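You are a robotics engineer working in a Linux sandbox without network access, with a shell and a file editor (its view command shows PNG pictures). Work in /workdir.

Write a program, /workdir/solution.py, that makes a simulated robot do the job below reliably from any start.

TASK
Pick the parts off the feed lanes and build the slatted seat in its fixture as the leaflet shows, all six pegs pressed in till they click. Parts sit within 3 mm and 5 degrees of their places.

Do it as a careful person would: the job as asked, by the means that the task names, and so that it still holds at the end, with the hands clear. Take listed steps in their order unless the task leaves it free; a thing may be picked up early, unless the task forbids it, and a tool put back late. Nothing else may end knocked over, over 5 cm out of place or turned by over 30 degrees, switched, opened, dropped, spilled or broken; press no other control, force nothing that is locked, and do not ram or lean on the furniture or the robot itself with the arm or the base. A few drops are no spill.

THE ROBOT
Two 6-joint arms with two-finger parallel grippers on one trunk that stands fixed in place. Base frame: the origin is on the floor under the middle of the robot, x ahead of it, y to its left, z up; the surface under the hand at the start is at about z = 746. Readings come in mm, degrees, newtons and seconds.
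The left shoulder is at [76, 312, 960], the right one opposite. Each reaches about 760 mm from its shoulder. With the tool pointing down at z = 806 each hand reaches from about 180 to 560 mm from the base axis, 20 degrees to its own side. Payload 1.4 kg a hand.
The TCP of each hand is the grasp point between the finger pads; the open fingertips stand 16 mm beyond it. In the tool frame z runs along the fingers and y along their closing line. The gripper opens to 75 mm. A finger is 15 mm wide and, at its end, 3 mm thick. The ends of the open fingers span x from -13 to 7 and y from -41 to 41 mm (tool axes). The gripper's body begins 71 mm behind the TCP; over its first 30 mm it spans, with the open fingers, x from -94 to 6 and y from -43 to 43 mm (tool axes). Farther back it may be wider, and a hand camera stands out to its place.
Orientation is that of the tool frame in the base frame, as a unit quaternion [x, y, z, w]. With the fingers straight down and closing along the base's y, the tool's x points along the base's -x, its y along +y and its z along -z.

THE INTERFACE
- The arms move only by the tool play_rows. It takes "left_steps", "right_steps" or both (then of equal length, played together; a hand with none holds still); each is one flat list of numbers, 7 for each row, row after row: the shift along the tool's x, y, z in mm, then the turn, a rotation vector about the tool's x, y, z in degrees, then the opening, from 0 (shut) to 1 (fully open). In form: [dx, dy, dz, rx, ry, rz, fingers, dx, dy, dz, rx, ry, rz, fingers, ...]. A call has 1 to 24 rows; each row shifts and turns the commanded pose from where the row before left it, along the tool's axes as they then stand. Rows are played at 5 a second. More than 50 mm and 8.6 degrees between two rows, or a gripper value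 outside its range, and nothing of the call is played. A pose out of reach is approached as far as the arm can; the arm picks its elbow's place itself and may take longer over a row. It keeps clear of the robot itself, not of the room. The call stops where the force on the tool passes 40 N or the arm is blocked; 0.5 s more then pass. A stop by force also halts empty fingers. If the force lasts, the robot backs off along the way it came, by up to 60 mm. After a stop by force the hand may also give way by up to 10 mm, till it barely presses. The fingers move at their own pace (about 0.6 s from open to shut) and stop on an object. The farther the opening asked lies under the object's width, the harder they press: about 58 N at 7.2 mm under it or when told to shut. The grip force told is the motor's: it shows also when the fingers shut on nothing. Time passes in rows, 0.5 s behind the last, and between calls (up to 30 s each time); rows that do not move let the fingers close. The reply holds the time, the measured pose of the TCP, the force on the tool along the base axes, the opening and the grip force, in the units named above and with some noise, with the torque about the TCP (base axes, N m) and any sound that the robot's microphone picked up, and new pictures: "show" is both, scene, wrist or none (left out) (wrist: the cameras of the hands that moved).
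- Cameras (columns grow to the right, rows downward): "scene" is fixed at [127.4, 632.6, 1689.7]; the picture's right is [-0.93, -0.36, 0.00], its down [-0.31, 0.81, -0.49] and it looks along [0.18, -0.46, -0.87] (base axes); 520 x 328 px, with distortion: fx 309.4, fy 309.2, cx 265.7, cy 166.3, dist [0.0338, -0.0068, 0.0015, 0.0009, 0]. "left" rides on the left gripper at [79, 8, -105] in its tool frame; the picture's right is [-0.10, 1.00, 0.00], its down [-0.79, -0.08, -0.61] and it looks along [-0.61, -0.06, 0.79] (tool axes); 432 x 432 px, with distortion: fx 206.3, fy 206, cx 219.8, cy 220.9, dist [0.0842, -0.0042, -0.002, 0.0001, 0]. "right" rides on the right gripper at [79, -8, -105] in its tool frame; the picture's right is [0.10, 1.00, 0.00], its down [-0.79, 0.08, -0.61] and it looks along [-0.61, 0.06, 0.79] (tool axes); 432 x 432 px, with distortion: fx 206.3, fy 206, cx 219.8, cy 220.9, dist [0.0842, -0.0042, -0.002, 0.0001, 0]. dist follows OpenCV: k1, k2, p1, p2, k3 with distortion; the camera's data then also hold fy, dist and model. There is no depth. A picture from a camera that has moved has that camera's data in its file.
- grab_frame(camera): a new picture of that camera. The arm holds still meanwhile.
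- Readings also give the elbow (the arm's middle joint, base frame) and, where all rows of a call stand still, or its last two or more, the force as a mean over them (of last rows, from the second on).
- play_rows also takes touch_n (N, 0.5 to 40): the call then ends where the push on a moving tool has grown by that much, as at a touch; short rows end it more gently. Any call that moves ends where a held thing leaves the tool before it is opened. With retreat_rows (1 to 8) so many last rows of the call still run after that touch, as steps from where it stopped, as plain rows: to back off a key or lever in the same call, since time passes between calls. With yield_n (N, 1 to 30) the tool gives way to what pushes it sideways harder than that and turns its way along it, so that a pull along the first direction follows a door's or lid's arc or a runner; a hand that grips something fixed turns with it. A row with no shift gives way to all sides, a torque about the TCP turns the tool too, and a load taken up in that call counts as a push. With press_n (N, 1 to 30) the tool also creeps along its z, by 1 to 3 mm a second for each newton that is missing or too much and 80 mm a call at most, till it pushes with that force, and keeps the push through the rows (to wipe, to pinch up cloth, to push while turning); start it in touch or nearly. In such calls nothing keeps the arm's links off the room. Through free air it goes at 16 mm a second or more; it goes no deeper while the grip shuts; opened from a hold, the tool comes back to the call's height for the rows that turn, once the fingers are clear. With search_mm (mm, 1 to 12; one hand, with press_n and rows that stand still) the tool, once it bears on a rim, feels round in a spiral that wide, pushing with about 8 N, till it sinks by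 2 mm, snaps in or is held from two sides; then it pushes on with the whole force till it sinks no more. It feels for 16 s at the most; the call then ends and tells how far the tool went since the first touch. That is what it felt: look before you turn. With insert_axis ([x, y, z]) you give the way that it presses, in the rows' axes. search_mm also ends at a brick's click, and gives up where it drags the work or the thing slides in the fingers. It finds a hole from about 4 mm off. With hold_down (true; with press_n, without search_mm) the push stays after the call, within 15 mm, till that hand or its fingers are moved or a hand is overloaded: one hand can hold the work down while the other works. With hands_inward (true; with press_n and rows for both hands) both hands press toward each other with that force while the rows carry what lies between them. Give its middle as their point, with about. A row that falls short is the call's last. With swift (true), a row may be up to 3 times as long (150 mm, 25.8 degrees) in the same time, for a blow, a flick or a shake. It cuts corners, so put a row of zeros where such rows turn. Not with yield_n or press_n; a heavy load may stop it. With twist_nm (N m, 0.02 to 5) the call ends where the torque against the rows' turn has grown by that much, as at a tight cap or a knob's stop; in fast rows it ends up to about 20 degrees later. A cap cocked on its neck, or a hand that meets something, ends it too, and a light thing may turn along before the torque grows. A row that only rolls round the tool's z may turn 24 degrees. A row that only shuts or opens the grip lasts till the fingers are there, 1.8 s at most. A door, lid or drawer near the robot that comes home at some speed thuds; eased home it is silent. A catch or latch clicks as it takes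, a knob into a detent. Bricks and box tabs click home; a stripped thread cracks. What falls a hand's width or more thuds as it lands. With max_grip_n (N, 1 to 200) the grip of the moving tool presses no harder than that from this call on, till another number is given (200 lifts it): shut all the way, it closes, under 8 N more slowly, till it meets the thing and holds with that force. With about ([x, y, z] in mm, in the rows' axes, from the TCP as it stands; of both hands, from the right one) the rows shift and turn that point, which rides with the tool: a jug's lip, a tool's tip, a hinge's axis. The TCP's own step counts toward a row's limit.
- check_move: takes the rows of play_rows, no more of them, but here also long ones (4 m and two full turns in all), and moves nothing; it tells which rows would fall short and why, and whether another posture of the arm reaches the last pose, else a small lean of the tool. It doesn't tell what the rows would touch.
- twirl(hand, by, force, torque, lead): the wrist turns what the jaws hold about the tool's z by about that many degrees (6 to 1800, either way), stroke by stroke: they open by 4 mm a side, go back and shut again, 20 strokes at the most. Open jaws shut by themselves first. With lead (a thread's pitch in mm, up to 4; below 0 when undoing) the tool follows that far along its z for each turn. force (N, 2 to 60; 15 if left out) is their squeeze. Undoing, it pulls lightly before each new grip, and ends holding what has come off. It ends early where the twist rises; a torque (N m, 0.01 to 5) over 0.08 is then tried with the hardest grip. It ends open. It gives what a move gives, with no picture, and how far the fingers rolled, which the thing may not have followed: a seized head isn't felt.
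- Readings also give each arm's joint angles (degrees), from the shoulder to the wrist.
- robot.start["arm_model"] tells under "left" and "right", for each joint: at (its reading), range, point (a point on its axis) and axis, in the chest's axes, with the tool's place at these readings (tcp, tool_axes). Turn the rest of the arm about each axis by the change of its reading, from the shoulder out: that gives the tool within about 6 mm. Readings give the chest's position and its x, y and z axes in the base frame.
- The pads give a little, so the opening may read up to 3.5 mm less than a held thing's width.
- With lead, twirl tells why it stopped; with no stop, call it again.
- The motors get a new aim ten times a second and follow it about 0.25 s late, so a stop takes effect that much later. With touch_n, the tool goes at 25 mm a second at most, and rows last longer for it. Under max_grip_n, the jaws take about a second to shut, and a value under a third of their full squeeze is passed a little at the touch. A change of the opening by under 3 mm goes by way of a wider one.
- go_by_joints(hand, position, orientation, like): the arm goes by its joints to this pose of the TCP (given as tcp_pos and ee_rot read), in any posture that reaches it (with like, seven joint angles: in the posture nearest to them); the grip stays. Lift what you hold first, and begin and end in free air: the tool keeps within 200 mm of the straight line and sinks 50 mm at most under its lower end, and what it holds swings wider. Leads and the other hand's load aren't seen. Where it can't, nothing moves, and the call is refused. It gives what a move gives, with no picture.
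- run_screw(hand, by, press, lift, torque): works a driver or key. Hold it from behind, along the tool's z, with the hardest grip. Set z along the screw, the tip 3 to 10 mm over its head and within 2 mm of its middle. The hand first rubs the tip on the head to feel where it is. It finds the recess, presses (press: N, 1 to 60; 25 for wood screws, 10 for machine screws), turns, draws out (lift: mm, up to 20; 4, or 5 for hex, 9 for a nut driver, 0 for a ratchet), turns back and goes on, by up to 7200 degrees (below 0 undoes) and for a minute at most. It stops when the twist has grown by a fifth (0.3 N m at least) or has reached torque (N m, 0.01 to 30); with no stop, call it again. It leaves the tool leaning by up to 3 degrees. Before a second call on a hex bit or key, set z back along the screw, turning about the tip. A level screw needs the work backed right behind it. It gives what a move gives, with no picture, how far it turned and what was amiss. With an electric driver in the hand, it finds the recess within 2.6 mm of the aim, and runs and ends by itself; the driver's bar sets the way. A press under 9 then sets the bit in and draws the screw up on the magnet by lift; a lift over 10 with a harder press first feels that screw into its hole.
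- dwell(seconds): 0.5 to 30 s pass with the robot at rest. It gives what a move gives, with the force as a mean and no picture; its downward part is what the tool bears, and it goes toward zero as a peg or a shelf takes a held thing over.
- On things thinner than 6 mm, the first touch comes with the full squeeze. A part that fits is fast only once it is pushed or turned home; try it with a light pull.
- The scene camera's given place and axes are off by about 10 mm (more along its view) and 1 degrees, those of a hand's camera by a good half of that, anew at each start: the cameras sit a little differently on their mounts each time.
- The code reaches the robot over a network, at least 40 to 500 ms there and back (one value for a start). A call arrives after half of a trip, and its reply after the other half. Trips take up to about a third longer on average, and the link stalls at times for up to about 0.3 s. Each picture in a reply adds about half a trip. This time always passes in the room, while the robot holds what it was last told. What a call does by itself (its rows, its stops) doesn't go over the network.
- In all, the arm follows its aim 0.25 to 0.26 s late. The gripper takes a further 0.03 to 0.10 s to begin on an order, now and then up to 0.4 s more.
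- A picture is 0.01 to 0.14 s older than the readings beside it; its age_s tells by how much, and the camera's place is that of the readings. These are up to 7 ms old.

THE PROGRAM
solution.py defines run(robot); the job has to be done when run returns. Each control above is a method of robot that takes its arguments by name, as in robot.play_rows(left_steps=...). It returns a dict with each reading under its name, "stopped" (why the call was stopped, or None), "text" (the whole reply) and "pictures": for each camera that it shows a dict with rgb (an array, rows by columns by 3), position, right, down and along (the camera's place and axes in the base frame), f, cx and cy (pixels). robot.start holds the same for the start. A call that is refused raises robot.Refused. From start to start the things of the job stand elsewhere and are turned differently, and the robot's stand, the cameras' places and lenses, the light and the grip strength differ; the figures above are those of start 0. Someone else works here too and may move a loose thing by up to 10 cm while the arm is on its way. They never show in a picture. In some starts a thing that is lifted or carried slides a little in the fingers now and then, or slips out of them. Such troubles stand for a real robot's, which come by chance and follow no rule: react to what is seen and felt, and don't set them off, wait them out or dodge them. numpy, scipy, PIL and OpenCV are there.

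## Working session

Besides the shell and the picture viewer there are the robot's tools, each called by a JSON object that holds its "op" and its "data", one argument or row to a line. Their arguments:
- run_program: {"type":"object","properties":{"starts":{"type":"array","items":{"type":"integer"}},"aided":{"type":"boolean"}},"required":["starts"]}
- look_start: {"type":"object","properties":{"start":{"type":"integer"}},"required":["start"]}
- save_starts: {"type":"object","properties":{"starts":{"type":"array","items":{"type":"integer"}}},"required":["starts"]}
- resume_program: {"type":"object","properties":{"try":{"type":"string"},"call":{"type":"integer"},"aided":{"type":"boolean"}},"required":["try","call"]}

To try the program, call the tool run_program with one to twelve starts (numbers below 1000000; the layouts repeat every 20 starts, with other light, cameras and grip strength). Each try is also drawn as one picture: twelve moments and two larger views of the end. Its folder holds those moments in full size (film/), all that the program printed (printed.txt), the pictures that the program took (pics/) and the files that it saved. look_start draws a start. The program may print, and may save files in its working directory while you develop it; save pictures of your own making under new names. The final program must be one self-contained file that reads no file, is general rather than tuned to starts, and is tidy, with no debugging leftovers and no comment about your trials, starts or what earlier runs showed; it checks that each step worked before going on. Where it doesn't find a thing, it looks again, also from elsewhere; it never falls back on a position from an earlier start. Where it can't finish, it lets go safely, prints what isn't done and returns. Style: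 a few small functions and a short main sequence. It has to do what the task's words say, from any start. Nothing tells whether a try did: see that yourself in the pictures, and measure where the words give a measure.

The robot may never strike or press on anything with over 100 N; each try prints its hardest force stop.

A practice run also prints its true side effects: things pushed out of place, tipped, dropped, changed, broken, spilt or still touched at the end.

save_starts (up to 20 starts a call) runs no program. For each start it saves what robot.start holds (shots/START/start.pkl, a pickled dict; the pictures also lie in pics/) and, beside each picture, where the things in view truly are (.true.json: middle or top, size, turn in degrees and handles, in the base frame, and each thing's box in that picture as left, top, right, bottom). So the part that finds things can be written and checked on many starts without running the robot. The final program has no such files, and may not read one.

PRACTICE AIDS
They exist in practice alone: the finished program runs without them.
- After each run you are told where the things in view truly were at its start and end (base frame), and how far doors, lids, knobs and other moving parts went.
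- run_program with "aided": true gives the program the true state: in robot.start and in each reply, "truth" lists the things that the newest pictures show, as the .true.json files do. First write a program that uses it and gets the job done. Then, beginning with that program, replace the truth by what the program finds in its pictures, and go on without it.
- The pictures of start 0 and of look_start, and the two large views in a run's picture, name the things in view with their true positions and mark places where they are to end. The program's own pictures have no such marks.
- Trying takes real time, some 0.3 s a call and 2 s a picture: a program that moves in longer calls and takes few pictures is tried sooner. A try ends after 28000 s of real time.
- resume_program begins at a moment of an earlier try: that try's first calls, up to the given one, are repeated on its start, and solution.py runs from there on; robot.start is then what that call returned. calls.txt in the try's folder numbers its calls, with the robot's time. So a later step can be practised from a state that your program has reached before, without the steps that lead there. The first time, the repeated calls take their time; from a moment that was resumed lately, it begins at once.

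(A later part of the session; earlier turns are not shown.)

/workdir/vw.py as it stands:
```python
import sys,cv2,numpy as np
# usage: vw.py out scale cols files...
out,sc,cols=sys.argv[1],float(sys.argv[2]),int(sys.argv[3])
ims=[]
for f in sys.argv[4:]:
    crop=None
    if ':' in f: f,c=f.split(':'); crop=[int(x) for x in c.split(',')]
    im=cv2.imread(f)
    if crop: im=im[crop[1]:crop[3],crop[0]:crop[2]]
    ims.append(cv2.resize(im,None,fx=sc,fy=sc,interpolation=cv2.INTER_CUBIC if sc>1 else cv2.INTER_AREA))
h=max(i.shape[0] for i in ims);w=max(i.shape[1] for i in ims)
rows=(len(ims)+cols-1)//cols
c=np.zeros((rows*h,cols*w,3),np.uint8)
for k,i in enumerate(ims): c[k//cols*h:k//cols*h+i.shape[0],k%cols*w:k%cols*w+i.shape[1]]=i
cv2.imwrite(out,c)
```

{"op": "run_program", "data": {
  "starts": [8,13,15,16,17,18,19,7],
  "aided": true
}}

```text
start 8: the program ran to its end; ended at 192 s after 81 calls; force stops 0; side effects: none; picture: runs/026_start8/film.png
truly, at the start (base frame, mm): pale seat slat middle [330.0, 528.0, 791.0], turned 0.0 degrees; brown seat slat middle [330.0, 393.0, 791.0], turned 0.0 degrees; pale seat slat middle [330.0, -209.0, 791.0], turned 0.0 degrees; brown seat slat middle [330.0, -344.0, 791.0], turned 0.0 degrees; pale seat slat middle [330.0, 258.0, 791.0], turned 0.0 degrees; square side rail middle [330.0, 317.0, 789.0], turned 0.0 degrees; square side rail middle [330.0, -150.0, 789.0], turned 0.0 degrees; flat cross rail middle [330.0, 457.0, 788.0], turned 0.0 degrees; flat cross rail middle [330.0, -280.0, 788.0], turned 0.0 degrees; brown peg middle [523.0, 299.0, 762.0], turned -43.0 degrees; brown peg middle [545.0, -191.0, 762.0], turned -100.0 degrees; brown peg middle [579.0, -28.0, 762.0],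 turned -106.0 degrees; brown peg middle [481.0, 102.0, 756.0], turned 89.0 degrees; brown peg middle [581.0, -133.0, 762.0], turned 118.0 degrees; brown peg middle [536.0, -120.0, 762.0], turned 3.0 degrees
truly, at the end (base frame, mm): pale seat slat middle [330.0, 528.0, 791.0], turned 0.0 degrees; brown seat slat middle [330.0, 393.0, 791.0], turned 0.0 degrees; pale seat slat middle [330.0, -209.0, 791.0], turned 0.0 degrees; brown seat slat middle [330.0, -344.0, 791.0], turned 0.0 degrees; pale seat slat middle [330.0, 258.0, 791.0], turned 0.0 degrees; square side rail middle [330.0, 317.0, 789.0], turned 0.0 degrees; square side rail middle [330.0, -150.0, 789.0], turned 0.0 degrees; flat cross rail middle [330.0, 457.0, 788.0], turned 0.0 degrees; flat cross rail middle [330.0, -280.0, 788.0], turned 0.0 degrees; brown peg middle [523.0, 299.0, 762.0], turned -43.0 degrees; brown peg middle [545.0, -191.0, 762.0], turned -100.0 degrees; brown peg middle [579.0, -28.0, 762.0], turned -106.0 degrees; brown peg middle [481.0, 102.0, 756.0], turned 89.0 degrees; brown peg middle [581.0, -133.0, 762.0], turned 118.0 degrees; brown peg middle [536.0, -120.0, 762.0], turned 3.0 degrees; leaflet middle [722.0, 38.0, 873.0], turned -90.0 degrees
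! stock ['cross rail', 'pale slat', 'side rail', 'brown slat', 'side rail', 'cross rail', 'pale slat', 'brown slat', 'pale slat', 'leaflet', 'peg', 'peg', 'peg', 'peg']
! stock ['side rail', 'cross rail', 'pale slat', 'brown slat', 'side rail', 'cross rail', 'pale slat', 'pale slat', 'brown slat', 'leaflet', 'peg', 'peg', 'peg', 'peg', 'peg']
! stock ['pale slat', 'cross rail', 'side rail', 'brown slat', 'pale slat', 'side rail', 'brown slat', 'cross rail', 'pale slat', 'leaflet', 'peg', 'peg', 'peg', 'peg', 'peg']
RESULT [3, 2, 2, 2, 5] 1
RESULT lying [ 146.44   51.51    7.19   79.5    14.6  -138.27] 1
Traceback (most recent call last):
  File "solution.py", line 1386, in run
    globals().get('_main', _run)(_Spy(robot))
    ~~~~~~~~~~~~~~~~~~~~~~~~~~~~^^^^^^^^^^^^^
  File "solution.py", line 1430, in _main
    move_peg(cell, peg)
    ~~~~~~~~^^^^^^^^^^^
  File "solution.py", line 1255, in move_peg
    pick_peg(cell, cell.arms[arm], peg, TURNS[turn] @ GRIP_POSES[grip])
    ~~~~~~~~^^^^^^^^^^^^^^^^^^^^^^^^^^^^^^^^^^^^^^^^^^^^^^^^^^^^^^^^^^^
  File "solution.py", line 1159, in pick_peg
    close_on_peg(cell, arm, peg, grip, spread(3, 3, 1.5, 2.5, 2.5, 0.01))
    ~~~~~~~~~~~~^^^^^^^^^^^^^^^^^^^^^^^^^^^^^^^^^^^^^^^^^^^^^^^^^^^^^^^^^
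  File "solution.py", line 1148, in close_on_peg
    raise Failed("a peg is no longer where it was seen")
<run_path>.Failed: a peg is no longer where it was seen

start 13: the program ran to its end; ended at 290 s after 132 calls; force stops 0; side effects: none; picture: runs/026_start13/film.png
truly, at the start (base frame, mm): pale seat slat middle [380.0, 528.0, 791.0], turned 0.0 degrees; brown seat slat middle [380.0, 393.0, 791.0], turned 0.0 degrees; pale seat slat middle [380.0, -209.0, 791.0], turned 0.0 degrees; brown seat slat middle [380.0, -344.0, 791.0], turned 0.0 degrees; pale seat slat middle [380.0, 258.0, 791.0], turned 0.0 degrees; square side rail middle [380.0, 317.0, 789.0], turned 0.0 degrees; square side rail middle [380.0, -150.0, 789.0], turned 0.0 degrees; flat cross rail middle [380.0, 457.0, 788.0], turned 0.0 degrees; flat cross rail middle [380.0, -280.0, 788.0], turned 0.0 degrees; brown peg middle [610.0, 283.0, 762.0], turned -140.0 degrees; brown peg middle [656.0, 361.0, 762.0], turned 64.0 degrees; brown peg middle [648.0, -94.0, 762.0], turned 101.0 degrees; brown peg middle [538.0, -78.0, 753.0], turned -127.0 degrees; brown peg middle [614.0, -177.0, 762.0], turned -75.0 degrees; brown peg middle [553.0, 3.0, 762.0], turned 98.0 degrees
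truly, at the end (base frame, mm): pale seat slat middle [380.0, 528.0, 791.0], turned 0.0 degrees; brown seat slat middle [380.0, 393.0, 791.0], turned 0.0 degrees; pale seat slat middle [380.0, -209.0, 791.0], turned 0.0 degrees; brown seat slat middle [380.0, -344.0, 791.0], turned 0.0 degrees; pale seat slat middle [380.0, 258.0, 791.0], turned 0.0 degrees; square side rail middle [380.0, 317.0, 789.0], turned 0.0 degrees; square side rail middle [380.0, -150.0, 789.0], turned 0.0 degrees; flat cross rail middle [380.0, 457.0, 788.0], turned 0.0 degrees; flat cross rail middle [380.0, -280.0, 788.0], turned 0.0 degrees; brown peg middle [610.0, 283.0, 762.0], turned -140.0 degrees; brown peg middle [656.0, 361.0, 762.0], turned 64.0 degrees; brown peg middle [648.0, -94.0, 762.0], turned 101.0 degrees; brown peg middle [553.0, -75.0, 762.0], turned 59.0 degrees; brown peg middle [614.0, -177.0, 762.0], turned -75.0 degrees; brown peg middle [553.0, 3.0, 762.0], turned 98.0 degrees; leaflet middle [772.0, 107.0, 873.0], turned -90.0 degrees
! stock ['cross rail', 'side rail', 'pale slat', 'brown slat', 'cross rail', 'side rail', 'pale slat', 'brown slat', 'pale slat', 'leaflet', 'peg', 'peg', 'peg', 'peg', 'peg']
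! stock ['side rail', 'cross rail', 'pale slat', 'brown slat', 'cross rail', 'side rail', 'pale slat', 'brown slat', 'pale slat', 'leaflet', 'peg', 'peg', 'peg', 'peg', 'peg']
RESULT [3, 2, 2, 2, 6] 1
RESULT lying [ 141.46 -116.99   11.85  -78.8    20.28  135.28] 1
! refound peg [-3.76  6.36 -9.32  2.33  4.46  2.59] 0.289654369835913 0.5329942714453584
! refound peg [ 0.16 -0.29  1.12 -1.21 -2.16 -1.3 ] 0.5265496474735605 0.5738291171390837
RESULT put [ 178.57 -125.06   30.24    0.25   -0.17  -19.97]
RESULT [3, 2, 2, 2, 6] 1

start 15: the program ran to its end; ended at 83 s after 43 calls; force stops 0; side effects: none; picture: runs/026_start15/film.png
truly, at the start (base frame, mm): pale seat slat middle [430.0, 528.0, 791.0], turned 0.0 degrees; brown seat slat middle [430.0, 393.0, 791.0], turned 0.0 degrees; pale seat slat middle [430.0, -209.0, 791.0], turned 0.0 degrees; brown seat slat middle [430.0, -344.0, 791.0], turned 0.0 degrees; pale seat slat middle [430.0, 258.0, 791.0], turned 0.0 degrees; square side rail middle [430.0, 317.0, 789.0], turned 0.0 degrees; square side rail middle [430.0, -150.0, 789.0], turned 0.0 degrees; flat cross rail middle [430.0, 457.0, 788.0], turned 0.0 degrees; flat cross rail middle [430.0, -280.0, 788.0], turned 0.0 degrees; brown peg middle [623.0, 6.0, 762.0], turned -147.0 degrees; brown peg middle [671.0, -134.0, 762.0], turned 98.0 degrees; brown peg middle [623.0, 181.0, 762.0], turned -12.0 degrees; brown peg middle [661.0, -243.0, 762.0], turned -161.0 degrees; brown peg middle [683.0, 122.0, 762.0], turned 88.0 degrees
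truly, at the end (base frame, mm): pale seat slat middle [430.0, 528.0, 791.0], turned 0.0 degrees; brown seat slat middle [430.0, 393.0, 791.0], turned 0.0 degrees; pale seat slat middle [430.0, -209.0, 791.0], turned 0.0 degrees; brown seat slat middle [430.0, -344.0, 791.0], turned 0.0 degrees; pale seat slat middle [430.0, 258.0, 791.0], turned 0.0 degrees; square side rail middle [430.0, 317.0, 789.0], turned 0.0 degrees; square side rail middle [430.0, -150.0, 789.0], turned 0.0 degrees; flat cross rail middle [430.0, 457.0, 788.0], turned 0.0 degrees; flat cross rail middle [430.0, -280.0, 788.0], turned 0.0 degrees; brown peg middle [623.0, 6.0, 762.0], turned -147.0 degrees; brown peg middle [671.0, -134.0, 762.0], turned 98.0 degrees; brown peg middle [623.0, 181.0, 762.0], turned -12.0 degrees; brown peg middle [661.0, -243.0, 762.0], turned -161.0 degrees; brown peg middle [683.0, 122.0, 762.0], turned 88.0 degrees; leaflet middle [810.0, 11.0, 873.0], turned -91.0 degrees
RESULT [3, 2, 2, 2, 6] 1

start 16: the program ran to its end; ended at 73 s after 40 calls; force stops 0; side effects: none; picture: runs/026_start16/film.png
truly, at the start (base frame, mm): pale seat slat middle [330.0, 528.0, 791.0], turned 0.0 degrees; brown seat slat middle [330.0, 393.0, 791.0], turned 0.0 degrees; pale seat slat middle [330.0, -209.0, 791.0], turned 0.0 degrees; brown seat slat middle [330.0, -344.0, 791.0], turned 0.0 degrees; pale seat slat middle [330.0, 258.0, 791.0], turned 0.0 degrees; square side rail middle [330.0, 317.0, 789.0], turned 0.0 degrees; square side rail middle [330.0, -150.0, 789.0], turned 0.0 degrees; flat cross rail middle [330.0, 457.0, 788.0], turned 0.0 degrees; flat cross rail middle [330.0, -280.0, 788.0], turned 0.0 degrees; brown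 peg middle [584.0, 25.0, 762.0], turned -150.0 degrees; brown peg middle [527.0, -9.0, 766.0], turned -86.0 degrees; brown peg middle [603.0, 64.0, 762.0], turned 81.0 degrees; brown peg middle [543.0, 254.0, 762.0], turned 98.0 degrees; brown peg middle [488.0, 45.0, 762.0], turned -11.0 degrees
truly, at the end (base frame, mm): pale seat slat middle [330.0, 528.0, 791.0], turned 0.0 degrees; brown seat slat middle [330.0, 393.0, 791.0], turned 0.0 degrees; pale seat slat middle [330.0, -209.0, 791.0], turned 0.0 degrees; brown seat slat middle [330.0, -344.0, 791.0], turned 0.0 degrees; pale seat slat middle [330.0, 258.0, 791.0], turned 0.0 degrees; square side rail middle [330.0, 317.0, 789.0], turned 0.0 degrees; square side rail middle [330.0, -150.0, 789.0], turned 0.0 degrees; flat cross rail middle [330.0, 457.0, 788.0], turned 0.0 degrees; flat cross rail middle [330.0, -280.0, 788.0], turned 0.0 degrees; brown peg middle [584.0, 25.0, 762.0], turned -150.0 degrees; brown peg middle [527.0, -9.0, 766.0], turned -86.0 degrees; brown peg middle [603.0, 64.0, 762.0], turned 81.0 degrees; brown peg middle [543.0, 254.0, 762.0], turned 98.0 degrees; brown peg middle [488.0, 45.0, 762.0], turned -11.0 degrees; leaflet middle [724.0, 50.0, 873.0], turned -90.0 degrees
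RESULT [3, 2, 2, 2, 6] 1

start 17: the program ran to its end; ended at 90 s after 40 calls; force stops 0; side effects: none; picture: runs/026_start17/film.png
truly, at the start (base frame, mm): pale seat slat middle [330.0, 528.0, 791.0], turned 0.0 degrees; brown seat slat middle [330.0, 393.0, 791.0], turned 0.0 degrees; pale seat slat middle [330.0, -209.0, 791.0], turned 0.0 degrees; brown seat slat middle [330.0, -344.0, 791.0], turned 0.0 degrees; pale seat slat middle [330.0, 258.0, 791.0], turned 0.0 degrees; square side rail middle [330.0, 317.0, 789.0], turned 0.0 degrees; square side rail middle [330.0, -150.0, 789.0], turned 0.0 degrees; flat cross rail middle [330.0, 457.0, 788.0], turned 0.0 degrees; flat cross rail middle [330.0, -280.0, 788.0], turned 0.0 degrees; brown peg middle [597.0, 280.0, 762.0], turned 145.0 degrees; brown peg middle [573.0, 230.0, 762.0], turned 162.0 degrees; brown peg middle [542.0, 348.0, 762.0], turned -57.0 degrees; brown peg middle [556.0, -111.0, 762.0], turned 173.0 degrees; brown peg middle [545.0, -219.0, 762.0], turned -52.0 degrees; brown peg middle [573.0, -37.0, 766.0], turned 50.0 degrees; leaflet middle [724.0, 50.0, 873.0], turned -90.0 degrees
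truly, at the end (base frame, mm): pale seat slat middle [330.0, 528.0, 791.0], turned 0.0 degrees; brown seat slat middle [330.0, 393.0, 791.0], turned 0.0 degrees; pale seat slat middle [330.0, -209.0, 791.0], turned 0.0 degrees; brown seat slat middle [330.0, -344.0, 791.0], turned 0.0 degrees; pale seat slat middle [330.0, 258.0, 791.0], turned 0.0 degrees; square side rail middle [330.0, 317.0, 789.0], turned 0.0 degrees; square side rail middle [330.0, -150.0, 789.0], turned 0.0 degrees; flat cross rail middle [330.0, 457.0, 788.0], turned 0.0 degrees; flat cross rail middle [330.0, -280.0, 788.0], turned 0.0 degrees; brown peg middle [597.0, 280.0, 762.0], turned 145.0 degrees; brown peg middle [573.0, 230.0, 762.0], turned 162.0 degrees; brown peg middle [542.0, 348.0, 762.0], turned -57.0 degrees; brown peg middle [556.0, -111.0, 762.0], turned 173.0 degrees; brown peg middle [573.0, -37.0, 766.0], turned 50.0 degrees; leaflet middle [724.0, 50.0, 873.0], turned -90.0 degrees
RESULT [3, 2, 2, 2, 6] 1

start 18: the program ran to its end; ended at 153 s after 76 calls; force stops 0; side effects: none; picture: runs/026_start18/film.png
truly, at the start (base frame, mm): pale seat slat middle [330.0, 528.0, 791.0], turned 0.0 degrees; brown seat slat middle [330.0, 393.0, 791.0], turned 0.0 degrees; pale seat slat middle [330.0, -209.0, 791.0], turned 0.0 degrees; brown seat slat middle [330.0, -344.0, 791.0], turned 0.0 degrees; pale seat slat middle [330.0, 258.0, 791.0], turned 0.0 degrees; square side rail middle [330.0, 317.0, 789.0], turned 0.0 degrees; square side rail middle [330.0, -150.0, 789.0], turned 0.0 degrees; flat cross rail middle [330.0, 457.0, 788.0], turned 0.0 degrees; flat cross rail middle [330.0, -280.0, 788.0], turned 0.0 degrees;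 brown peg middle [589.0, -103.0, 762.0], turned 124.0 degrees; brown peg middle [623.0, -238.0, 762.0], turned 168.0 degrees; brown peg middle [554.0, -255.0, 762.0], turned 47.0 degrees; brown peg middle [549.0, -172.0, 762.0], turned 11.0 degrees; leaflet middle [724.0, 50.0, 873.0], turned -90.0 degrees
truly, at the end (base frame, mm): pale seat slat middle [330.0, 528.0, 791.0], turned 0.0 degrees; brown seat slat middle [330.0, 393.0, 791.0], turned 0.0 degrees; pale seat slat middle [330.0, -209.0, 791.0], turned 0.0 degrees; brown seat slat middle [330.0, -344.0, 791.0], turned 0.0 degrees; pale seat slat middle [330.0, 258.0, 791.0], turned 0.0 degrees; square side rail middle [330.0, 317.0, 789.0], turned 0.0 degrees; square side rail middle [330.0, -150.0, 789.0], turned 0.0 degrees; flat cross rail middle [330.0, 457.0, 788.0], turned 0.0 degrees; flat cross rail middle [330.0, -280.0, 788.0], turned 0.0 degrees; brown peg middle [589.0, -103.0, 762.0], turned 124.0 degrees; brown peg middle [623.0, -238.0, 762.0], turned 168.0 degrees; brown peg middle [554.0, -255.0, 762.0], turned 47.0 degrees; brown peg middle [524.0, -102.0, 762.0], turned -43.0 degrees; brown peg middle [549.0, -172.0, 762.0], turned 11.0 degrees; leaflet middle [724.0, 50.0, 873.0], turned -90.0 degrees
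! stock ['cross rail', 'pale slat', 'side rail', 'brown slat', 'cross rail', 'side rail', 'pale slat', 'brown slat', 'pale slat', 'leaflet', 'peg', 'peg', 'peg', 'peg', 'peg']
! stock ['side rail', 'cross rail', 'pale slat', 'brown slat', 'cross rail', 'side rail', 'pale slat', 'brown slat', 'pale slat', 'leaflet', 'peg', 'peg', 'peg', 'peg']
! stock ['pale slat', 'cross rail', 'side rail', 'brown slat', 'pale slat', 'brown slat', 'cross rail', 'side rail', 'pale slat', 'leaflet', 'peg', 'peg', 'peg', 'peg', 'peg']
RESULT [3, 2, 2, 2, 5] 1

start 19: the program ran to its end; ended at 92 s after 41 calls; force stops 0; side effects: none; picture: runs/026_start19/film.png
truly, at the start (base frame, mm): pale seat slat middle [430.0, 528.0, 791.0], turned 0.0 degrees; brown seat slat middle [430.0, 393.0, 791.0], turned 0.0 degrees; pale seat slat middle [430.0, -209.0, 791.0], turned 0.0 degrees; brown seat slat middle [430.0, -344.0, 791.0], turned 0.0 degrees; pale seat slat middle [430.0, 258.0, 791.0], turned 0.0 degrees; square side rail middle [430.0, 317.0, 789.0], turned 0.0 degrees; square side rail middle [430.0, -150.0, 789.0], turned 0.0 degrees; flat cross rail middle [430.0, 457.0, 788.0], turned 0.0 degrees; flat cross rail middle [430.0, -280.0, 788.0], turned 0.0 degrees; brown peg middle [591.0, 63.0, 762.0], turned -146.0 degrees; brown peg middle [624.0, 231.0, 762.0], turned 10.0 degrees; brown peg middle [591.0, 117.0, 762.0], turned -102.0 degrees; brown peg middle [589.0, 21.0, 762.0], turned 60.0 degrees; brown peg middle [692.0, -105.0, 762.0], turned -51.0 degrees; brown peg middle [658.0, -161.0, 762.0], turned 172.0 degrees
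truly, at the end (base frame, mm): pale seat slat middle [430.0, 528.0, 791.0], turned 0.0 degrees; brown seat slat middle [430.0, 393.0, 791.0], turned 0.0 degrees; pale seat slat middle [430.0, -209.0, 791.0], turned 0.0 degrees; brown seat slat middle [430.0, -344.0, 791.0], turned 0.0 degrees; pale seat slat middle [430.0, 258.0, 791.0], turned 0.0 degrees; square side rail middle [430.0, 317.0, 789.0], turned 0.0 degrees; square side rail middle [430.0, -150.0, 789.0], turned 0.0 degrees; flat cross rail middle [430.0, 457.0, 788.0], turned 0.0 degrees; flat cross rail middle [430.0, -280.0, 788.0], turned 0.0 degrees; brown peg middle [591.0, 63.0, 762.0], turned -146.0 degrees; brown peg middle [624.0, 231.0, 762.0], turned 10.0 degrees; brown peg middle [591.0, 117.0, 762.0], turned -102.0 degrees; brown peg middle [589.0, 21.0, 762.0], turned 60.0 degrees; brown peg middle [692.0, -105.0, 762.0], turned -51.0 degrees; brown peg middle [658.0, -161.0, 762.0], turned 172.0 degrees; leaflet middle [824.0, 50.0, 873.0], turned -90.0 degrees
RESULT [3, 2, 2, 2, 6] 1

start 7: the program ran to its end; ended at 84 s after 41 calls; force stops 0; side effects: none; picture: runs/026_start7/film.png
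truly, at the start (base frame, mm): pale seat slat middle [430.0, 528.0, 791.0], turned 0.0 degrees; brown seat slat middle [430.0, 393.0, 791.0], turned 0.0 degrees; pale seat slat middle [430.0, -209.0, 791.0], turned 0.0 degrees; brown seat slat middle [430.0, -344.0, 791.0], turned 0.0 degrees; pale seat slat middle [430.0, 258.0, 791.0], turned 0.0 degrees; square side rail middle [430.0, 317.0, 789.0], turned 0.0 degrees; square side rail middle [430.0, -150.0, 789.0], turned 0.0 degrees; flat cross rail middle [430.0, 457.0, 788.0], turned 0.0 degrees; flat cross rail middle [430.0, -280.0, 788.0], turned 0.0 degrees; brown peg middle [674.0, 339.0, 762.0], turned -74.0 degrees; brown peg middle [698.0, -7.0, 762.0], turned 145.0 degrees; brown peg middle [696.0, 185.0, 762.0], turned -66.0 degrees; brown peg middle [676.0, -191.0, 762.0], turned 57.0 degrees; brown peg middle [603.0, -9.0, 762.0], turned -106.0 degrees
truly, at the end (base frame, mm): pale seat slat middle [430.0, 528.0, 791.0], turned 0.0 degrees; brown seat slat middle [430.0, 393.0, 791.0], turned 0.0 degrees; pale seat slat middle [430.0, -209.0, 791.0], turned 0.0 degrees; brown seat slat middle [430.0, -344.0, 791.0], turned 0.0 degrees; pale seat slat middle [430.0, 258.0, 791.0], turned 0.0 degrees; square side rail middle [430.0, 317.0, 789.0], turned 0.0 degrees; square side rail middle [430.0, -150.0, 789.0], turned 0.0 degrees; flat cross rail middle [430.0, 457.0, 788.0], turned 0.0 degrees; flat cross rail middle [430.0, -280.0, 788.0], turned 0.0 degrees; brown peg middle [674.0, 339.0, 762.0], turned -74.0 degrees; brown peg middle [698.0, -7.0, 762.0], turned 145.0 degrees; brown peg middle [696.0, 185.0, 762.0], turned -66.0 degrees; brown peg middle [676.0, -191.0, 762.0],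 turned 57.0 degrees; brown peg middle [644.0, 294.0, 762.0], turned -163.0 degrees; brown peg middle [603.0, -9.0, 762.0], turned -106.0 degrees; leaflet middle [823.0, 69.0, 873.0], turned -90.0 degrees
RESULT [3, 2, 2, 2, 6] 1
```

```bash
cd /workdir; for s in 8 13 18; do echo == $s; grep "^peg\|^move\|^in hand\|^put\|opening" runs/026_start$s/trace.txt | cut -c1-120; done; python3 vw.py v/a.png 0.6 4 runs/026_start8/look0{11,12,16,33}.jpg runs/026_start13/look0{12,16,33,35}.jpg runs/026_start18/look0{11,12,19,20}.jpg
```

```text
== 8
peg 0.78 [ 250.2  -181.23   29.54    0.14   -0.3     0.  ]
peg 0.63 [ 213.45 -241.99   29.88    0.     -0.03    0.  ]
peg 0.57 [248.13 -79.28  29.71  -0.33  -0.1    0.  ]
peg 0.52 [ 204.39 -170.57   30.16   -0.05    0.18   -0.  ]
peg 0.77 [ 205.24 -168.73   29.54   -1.54   -1.31    0.  ]
peg 0.76 [ 251.24 -183.55   30.2     0.28   -1.69   -0.  ]
peg 0.72 [ 214.1  -241.62   29.89   -0.22   -0.02    0.  ]
peg 0.56 [247.45 -76.65  30.68  -0.16  -0.51  -0.  ]
peg 0.52 [ 133.66   51.26    9.6   108.78    2.67 -141.8 ]
peg 0.75 [ 248.76 -182.94   30.      0.19    0.09   -0.  ]
peg 0.62 [247.3  -78.76  29.18  -0.06   0.18   0.  ]
peg 0.61 [ 204.1  -170.03   29.9    -0.58   -0.53   -0.  ]
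peg 0.6 [ 212.35 -243.04   29.83    0.14   -0.72    0.  ]
peg 0.51 [ 146.44   51.51    7.19   79.5    14.6  -138.27]
move peg 10.844045982272082 0 190 [-10. -30.   0.  12.]
peg at [ 147.92   51.41    9.56   82.61   14.08 -137.25] 0.22416498542927596
== 13
peg 0.8 [277.29 312.34  28.52   0.96  -1.23  -0.  ]
peg 0.79 [ 233.66 -227.73   29.56    0.26   -1.92    0.  ]
peg 0.76 [ 265.85 -141.23   30.31   -0.11    0.05   -0.  ]
peg 0.73 [173.01 -47.01  28.87  -1.09  -1.21  -0.  ]
peg 0.71 [229.06 232.37  29.71  -0.08   0.28  -0.  ]
peg 0.79 [275.63 311.3   29.85   0.71  -1.31   0.  ]
peg 0.79 [ 268.05 -145.11   29.21    0.72   -1.62   -0.  ]
peg 0.76 [ 234.08 -227.65   29.4    -0.21   -2.01    0.  ]
peg 0.76 [229.14 233.2   29.85   0.28  -2.22  -0.  ]
peg 0.71 [173.05 -47.89  29.68   1.48  -1.1    0.  ]
peg 0.78 [275.47 311.04  29.4    0.49  -1.06  -0.  ]
peg 0.76 [172.48 -48.19  29.58   1.59  -2.05   0.  ]
peg 0.76 [ 232.92 -228.35   29.74    0.08    0.3    -0.  ]
peg 0.75 [ 266.43 -146.35   29.95    0.42   -1.04   -0.  ]
peg 0.68 [228.34 232.47  29.93  -0.2    0.15  -0.  ]
peg 0.47 [ 141.46 -116.99   11.85  -78.8    20.28  135.28]
move peg 11.539507370251249 0 140 [-25.  30.   3.   9.]
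peg at [ 139.56 -117.29    9.53  -75.35   20.43  136.43] 0.2974743872185434
peg at [ 139.25 -117.3     9.    -75.55   20.31  136.43] 0.1566216488611167
opening 18.3
in hand [-9.73  1.06  5.83  1.95 -5.28 -1.03] 0.5235179647823818
put down 0.08442596448001635 [ 178. -125.   30.    0.    0.  -20.]
peg 0.78 [276.09 311.22  29.19   0.09  -1.11  -0.  ]
peg 0.78 [ 233.83 -227.63   29.15   -0.34    0.44   -0.  ]
peg 0.76 [ 267.95 -144.87   28.95    0.28   -1.29   -0.  ]
peg 0.72 [229.81 232.87  29.03  -0.05   0.18  -0.  ]
peg 0.7 [173.46 -47.54  28.37  -1.13  -1.29   0.  ]
peg 0.66 [ 172.46 -125.95   29.78    0.58   -1.1     0.  ]
== 18
peg 0.8 [ 259.26 -152.91   28.79    0.62   -1.5    -0.  ]
peg 0.78 [ 292.22 -288.16   29.46    0.05   -1.51   -0.  ]
peg 0.69 [ 223.34 -305.22   29.61    0.24    0.05   -0.  ]
peg 0.68 [ 218.21 -223.2    29.76   -0.33    0.28    0.  ]
peg 0.54 [ 193.6  -151.54   29.68   -1.63   -1.79    0.  ]
peg 0.77 [ 291.92 -287.9    29.95   -0.22   -1.44    0.  ]
peg 0.75 [ 258.73 -153.28   29.39    0.81   -1.76   -0.  ]
peg 0.67 [ 218.32 -222.91   30.22   -0.07    0.16    0.  ]
peg 0.5 [ 222.74 -304.5    30.35   -0.38   -0.16    0.  ]
peg 0.81 [ 292.35 -288.49   29.12    0.29   -1.42    0.  ]
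peg 0.76 [ 258.88 -153.35   28.91    0.28   -0.87   -0.  ]
peg 0.72 [ 193.19 -152.09   29.69   -0.88   -2.1    -0.  ]
peg 0.64 [ 222.78 -305.85   29.67    0.14    0.3    -0.  ]
peg 0.63 [ 218.63 -223.25   29.47   -0.33    0.5     0.  ]
```

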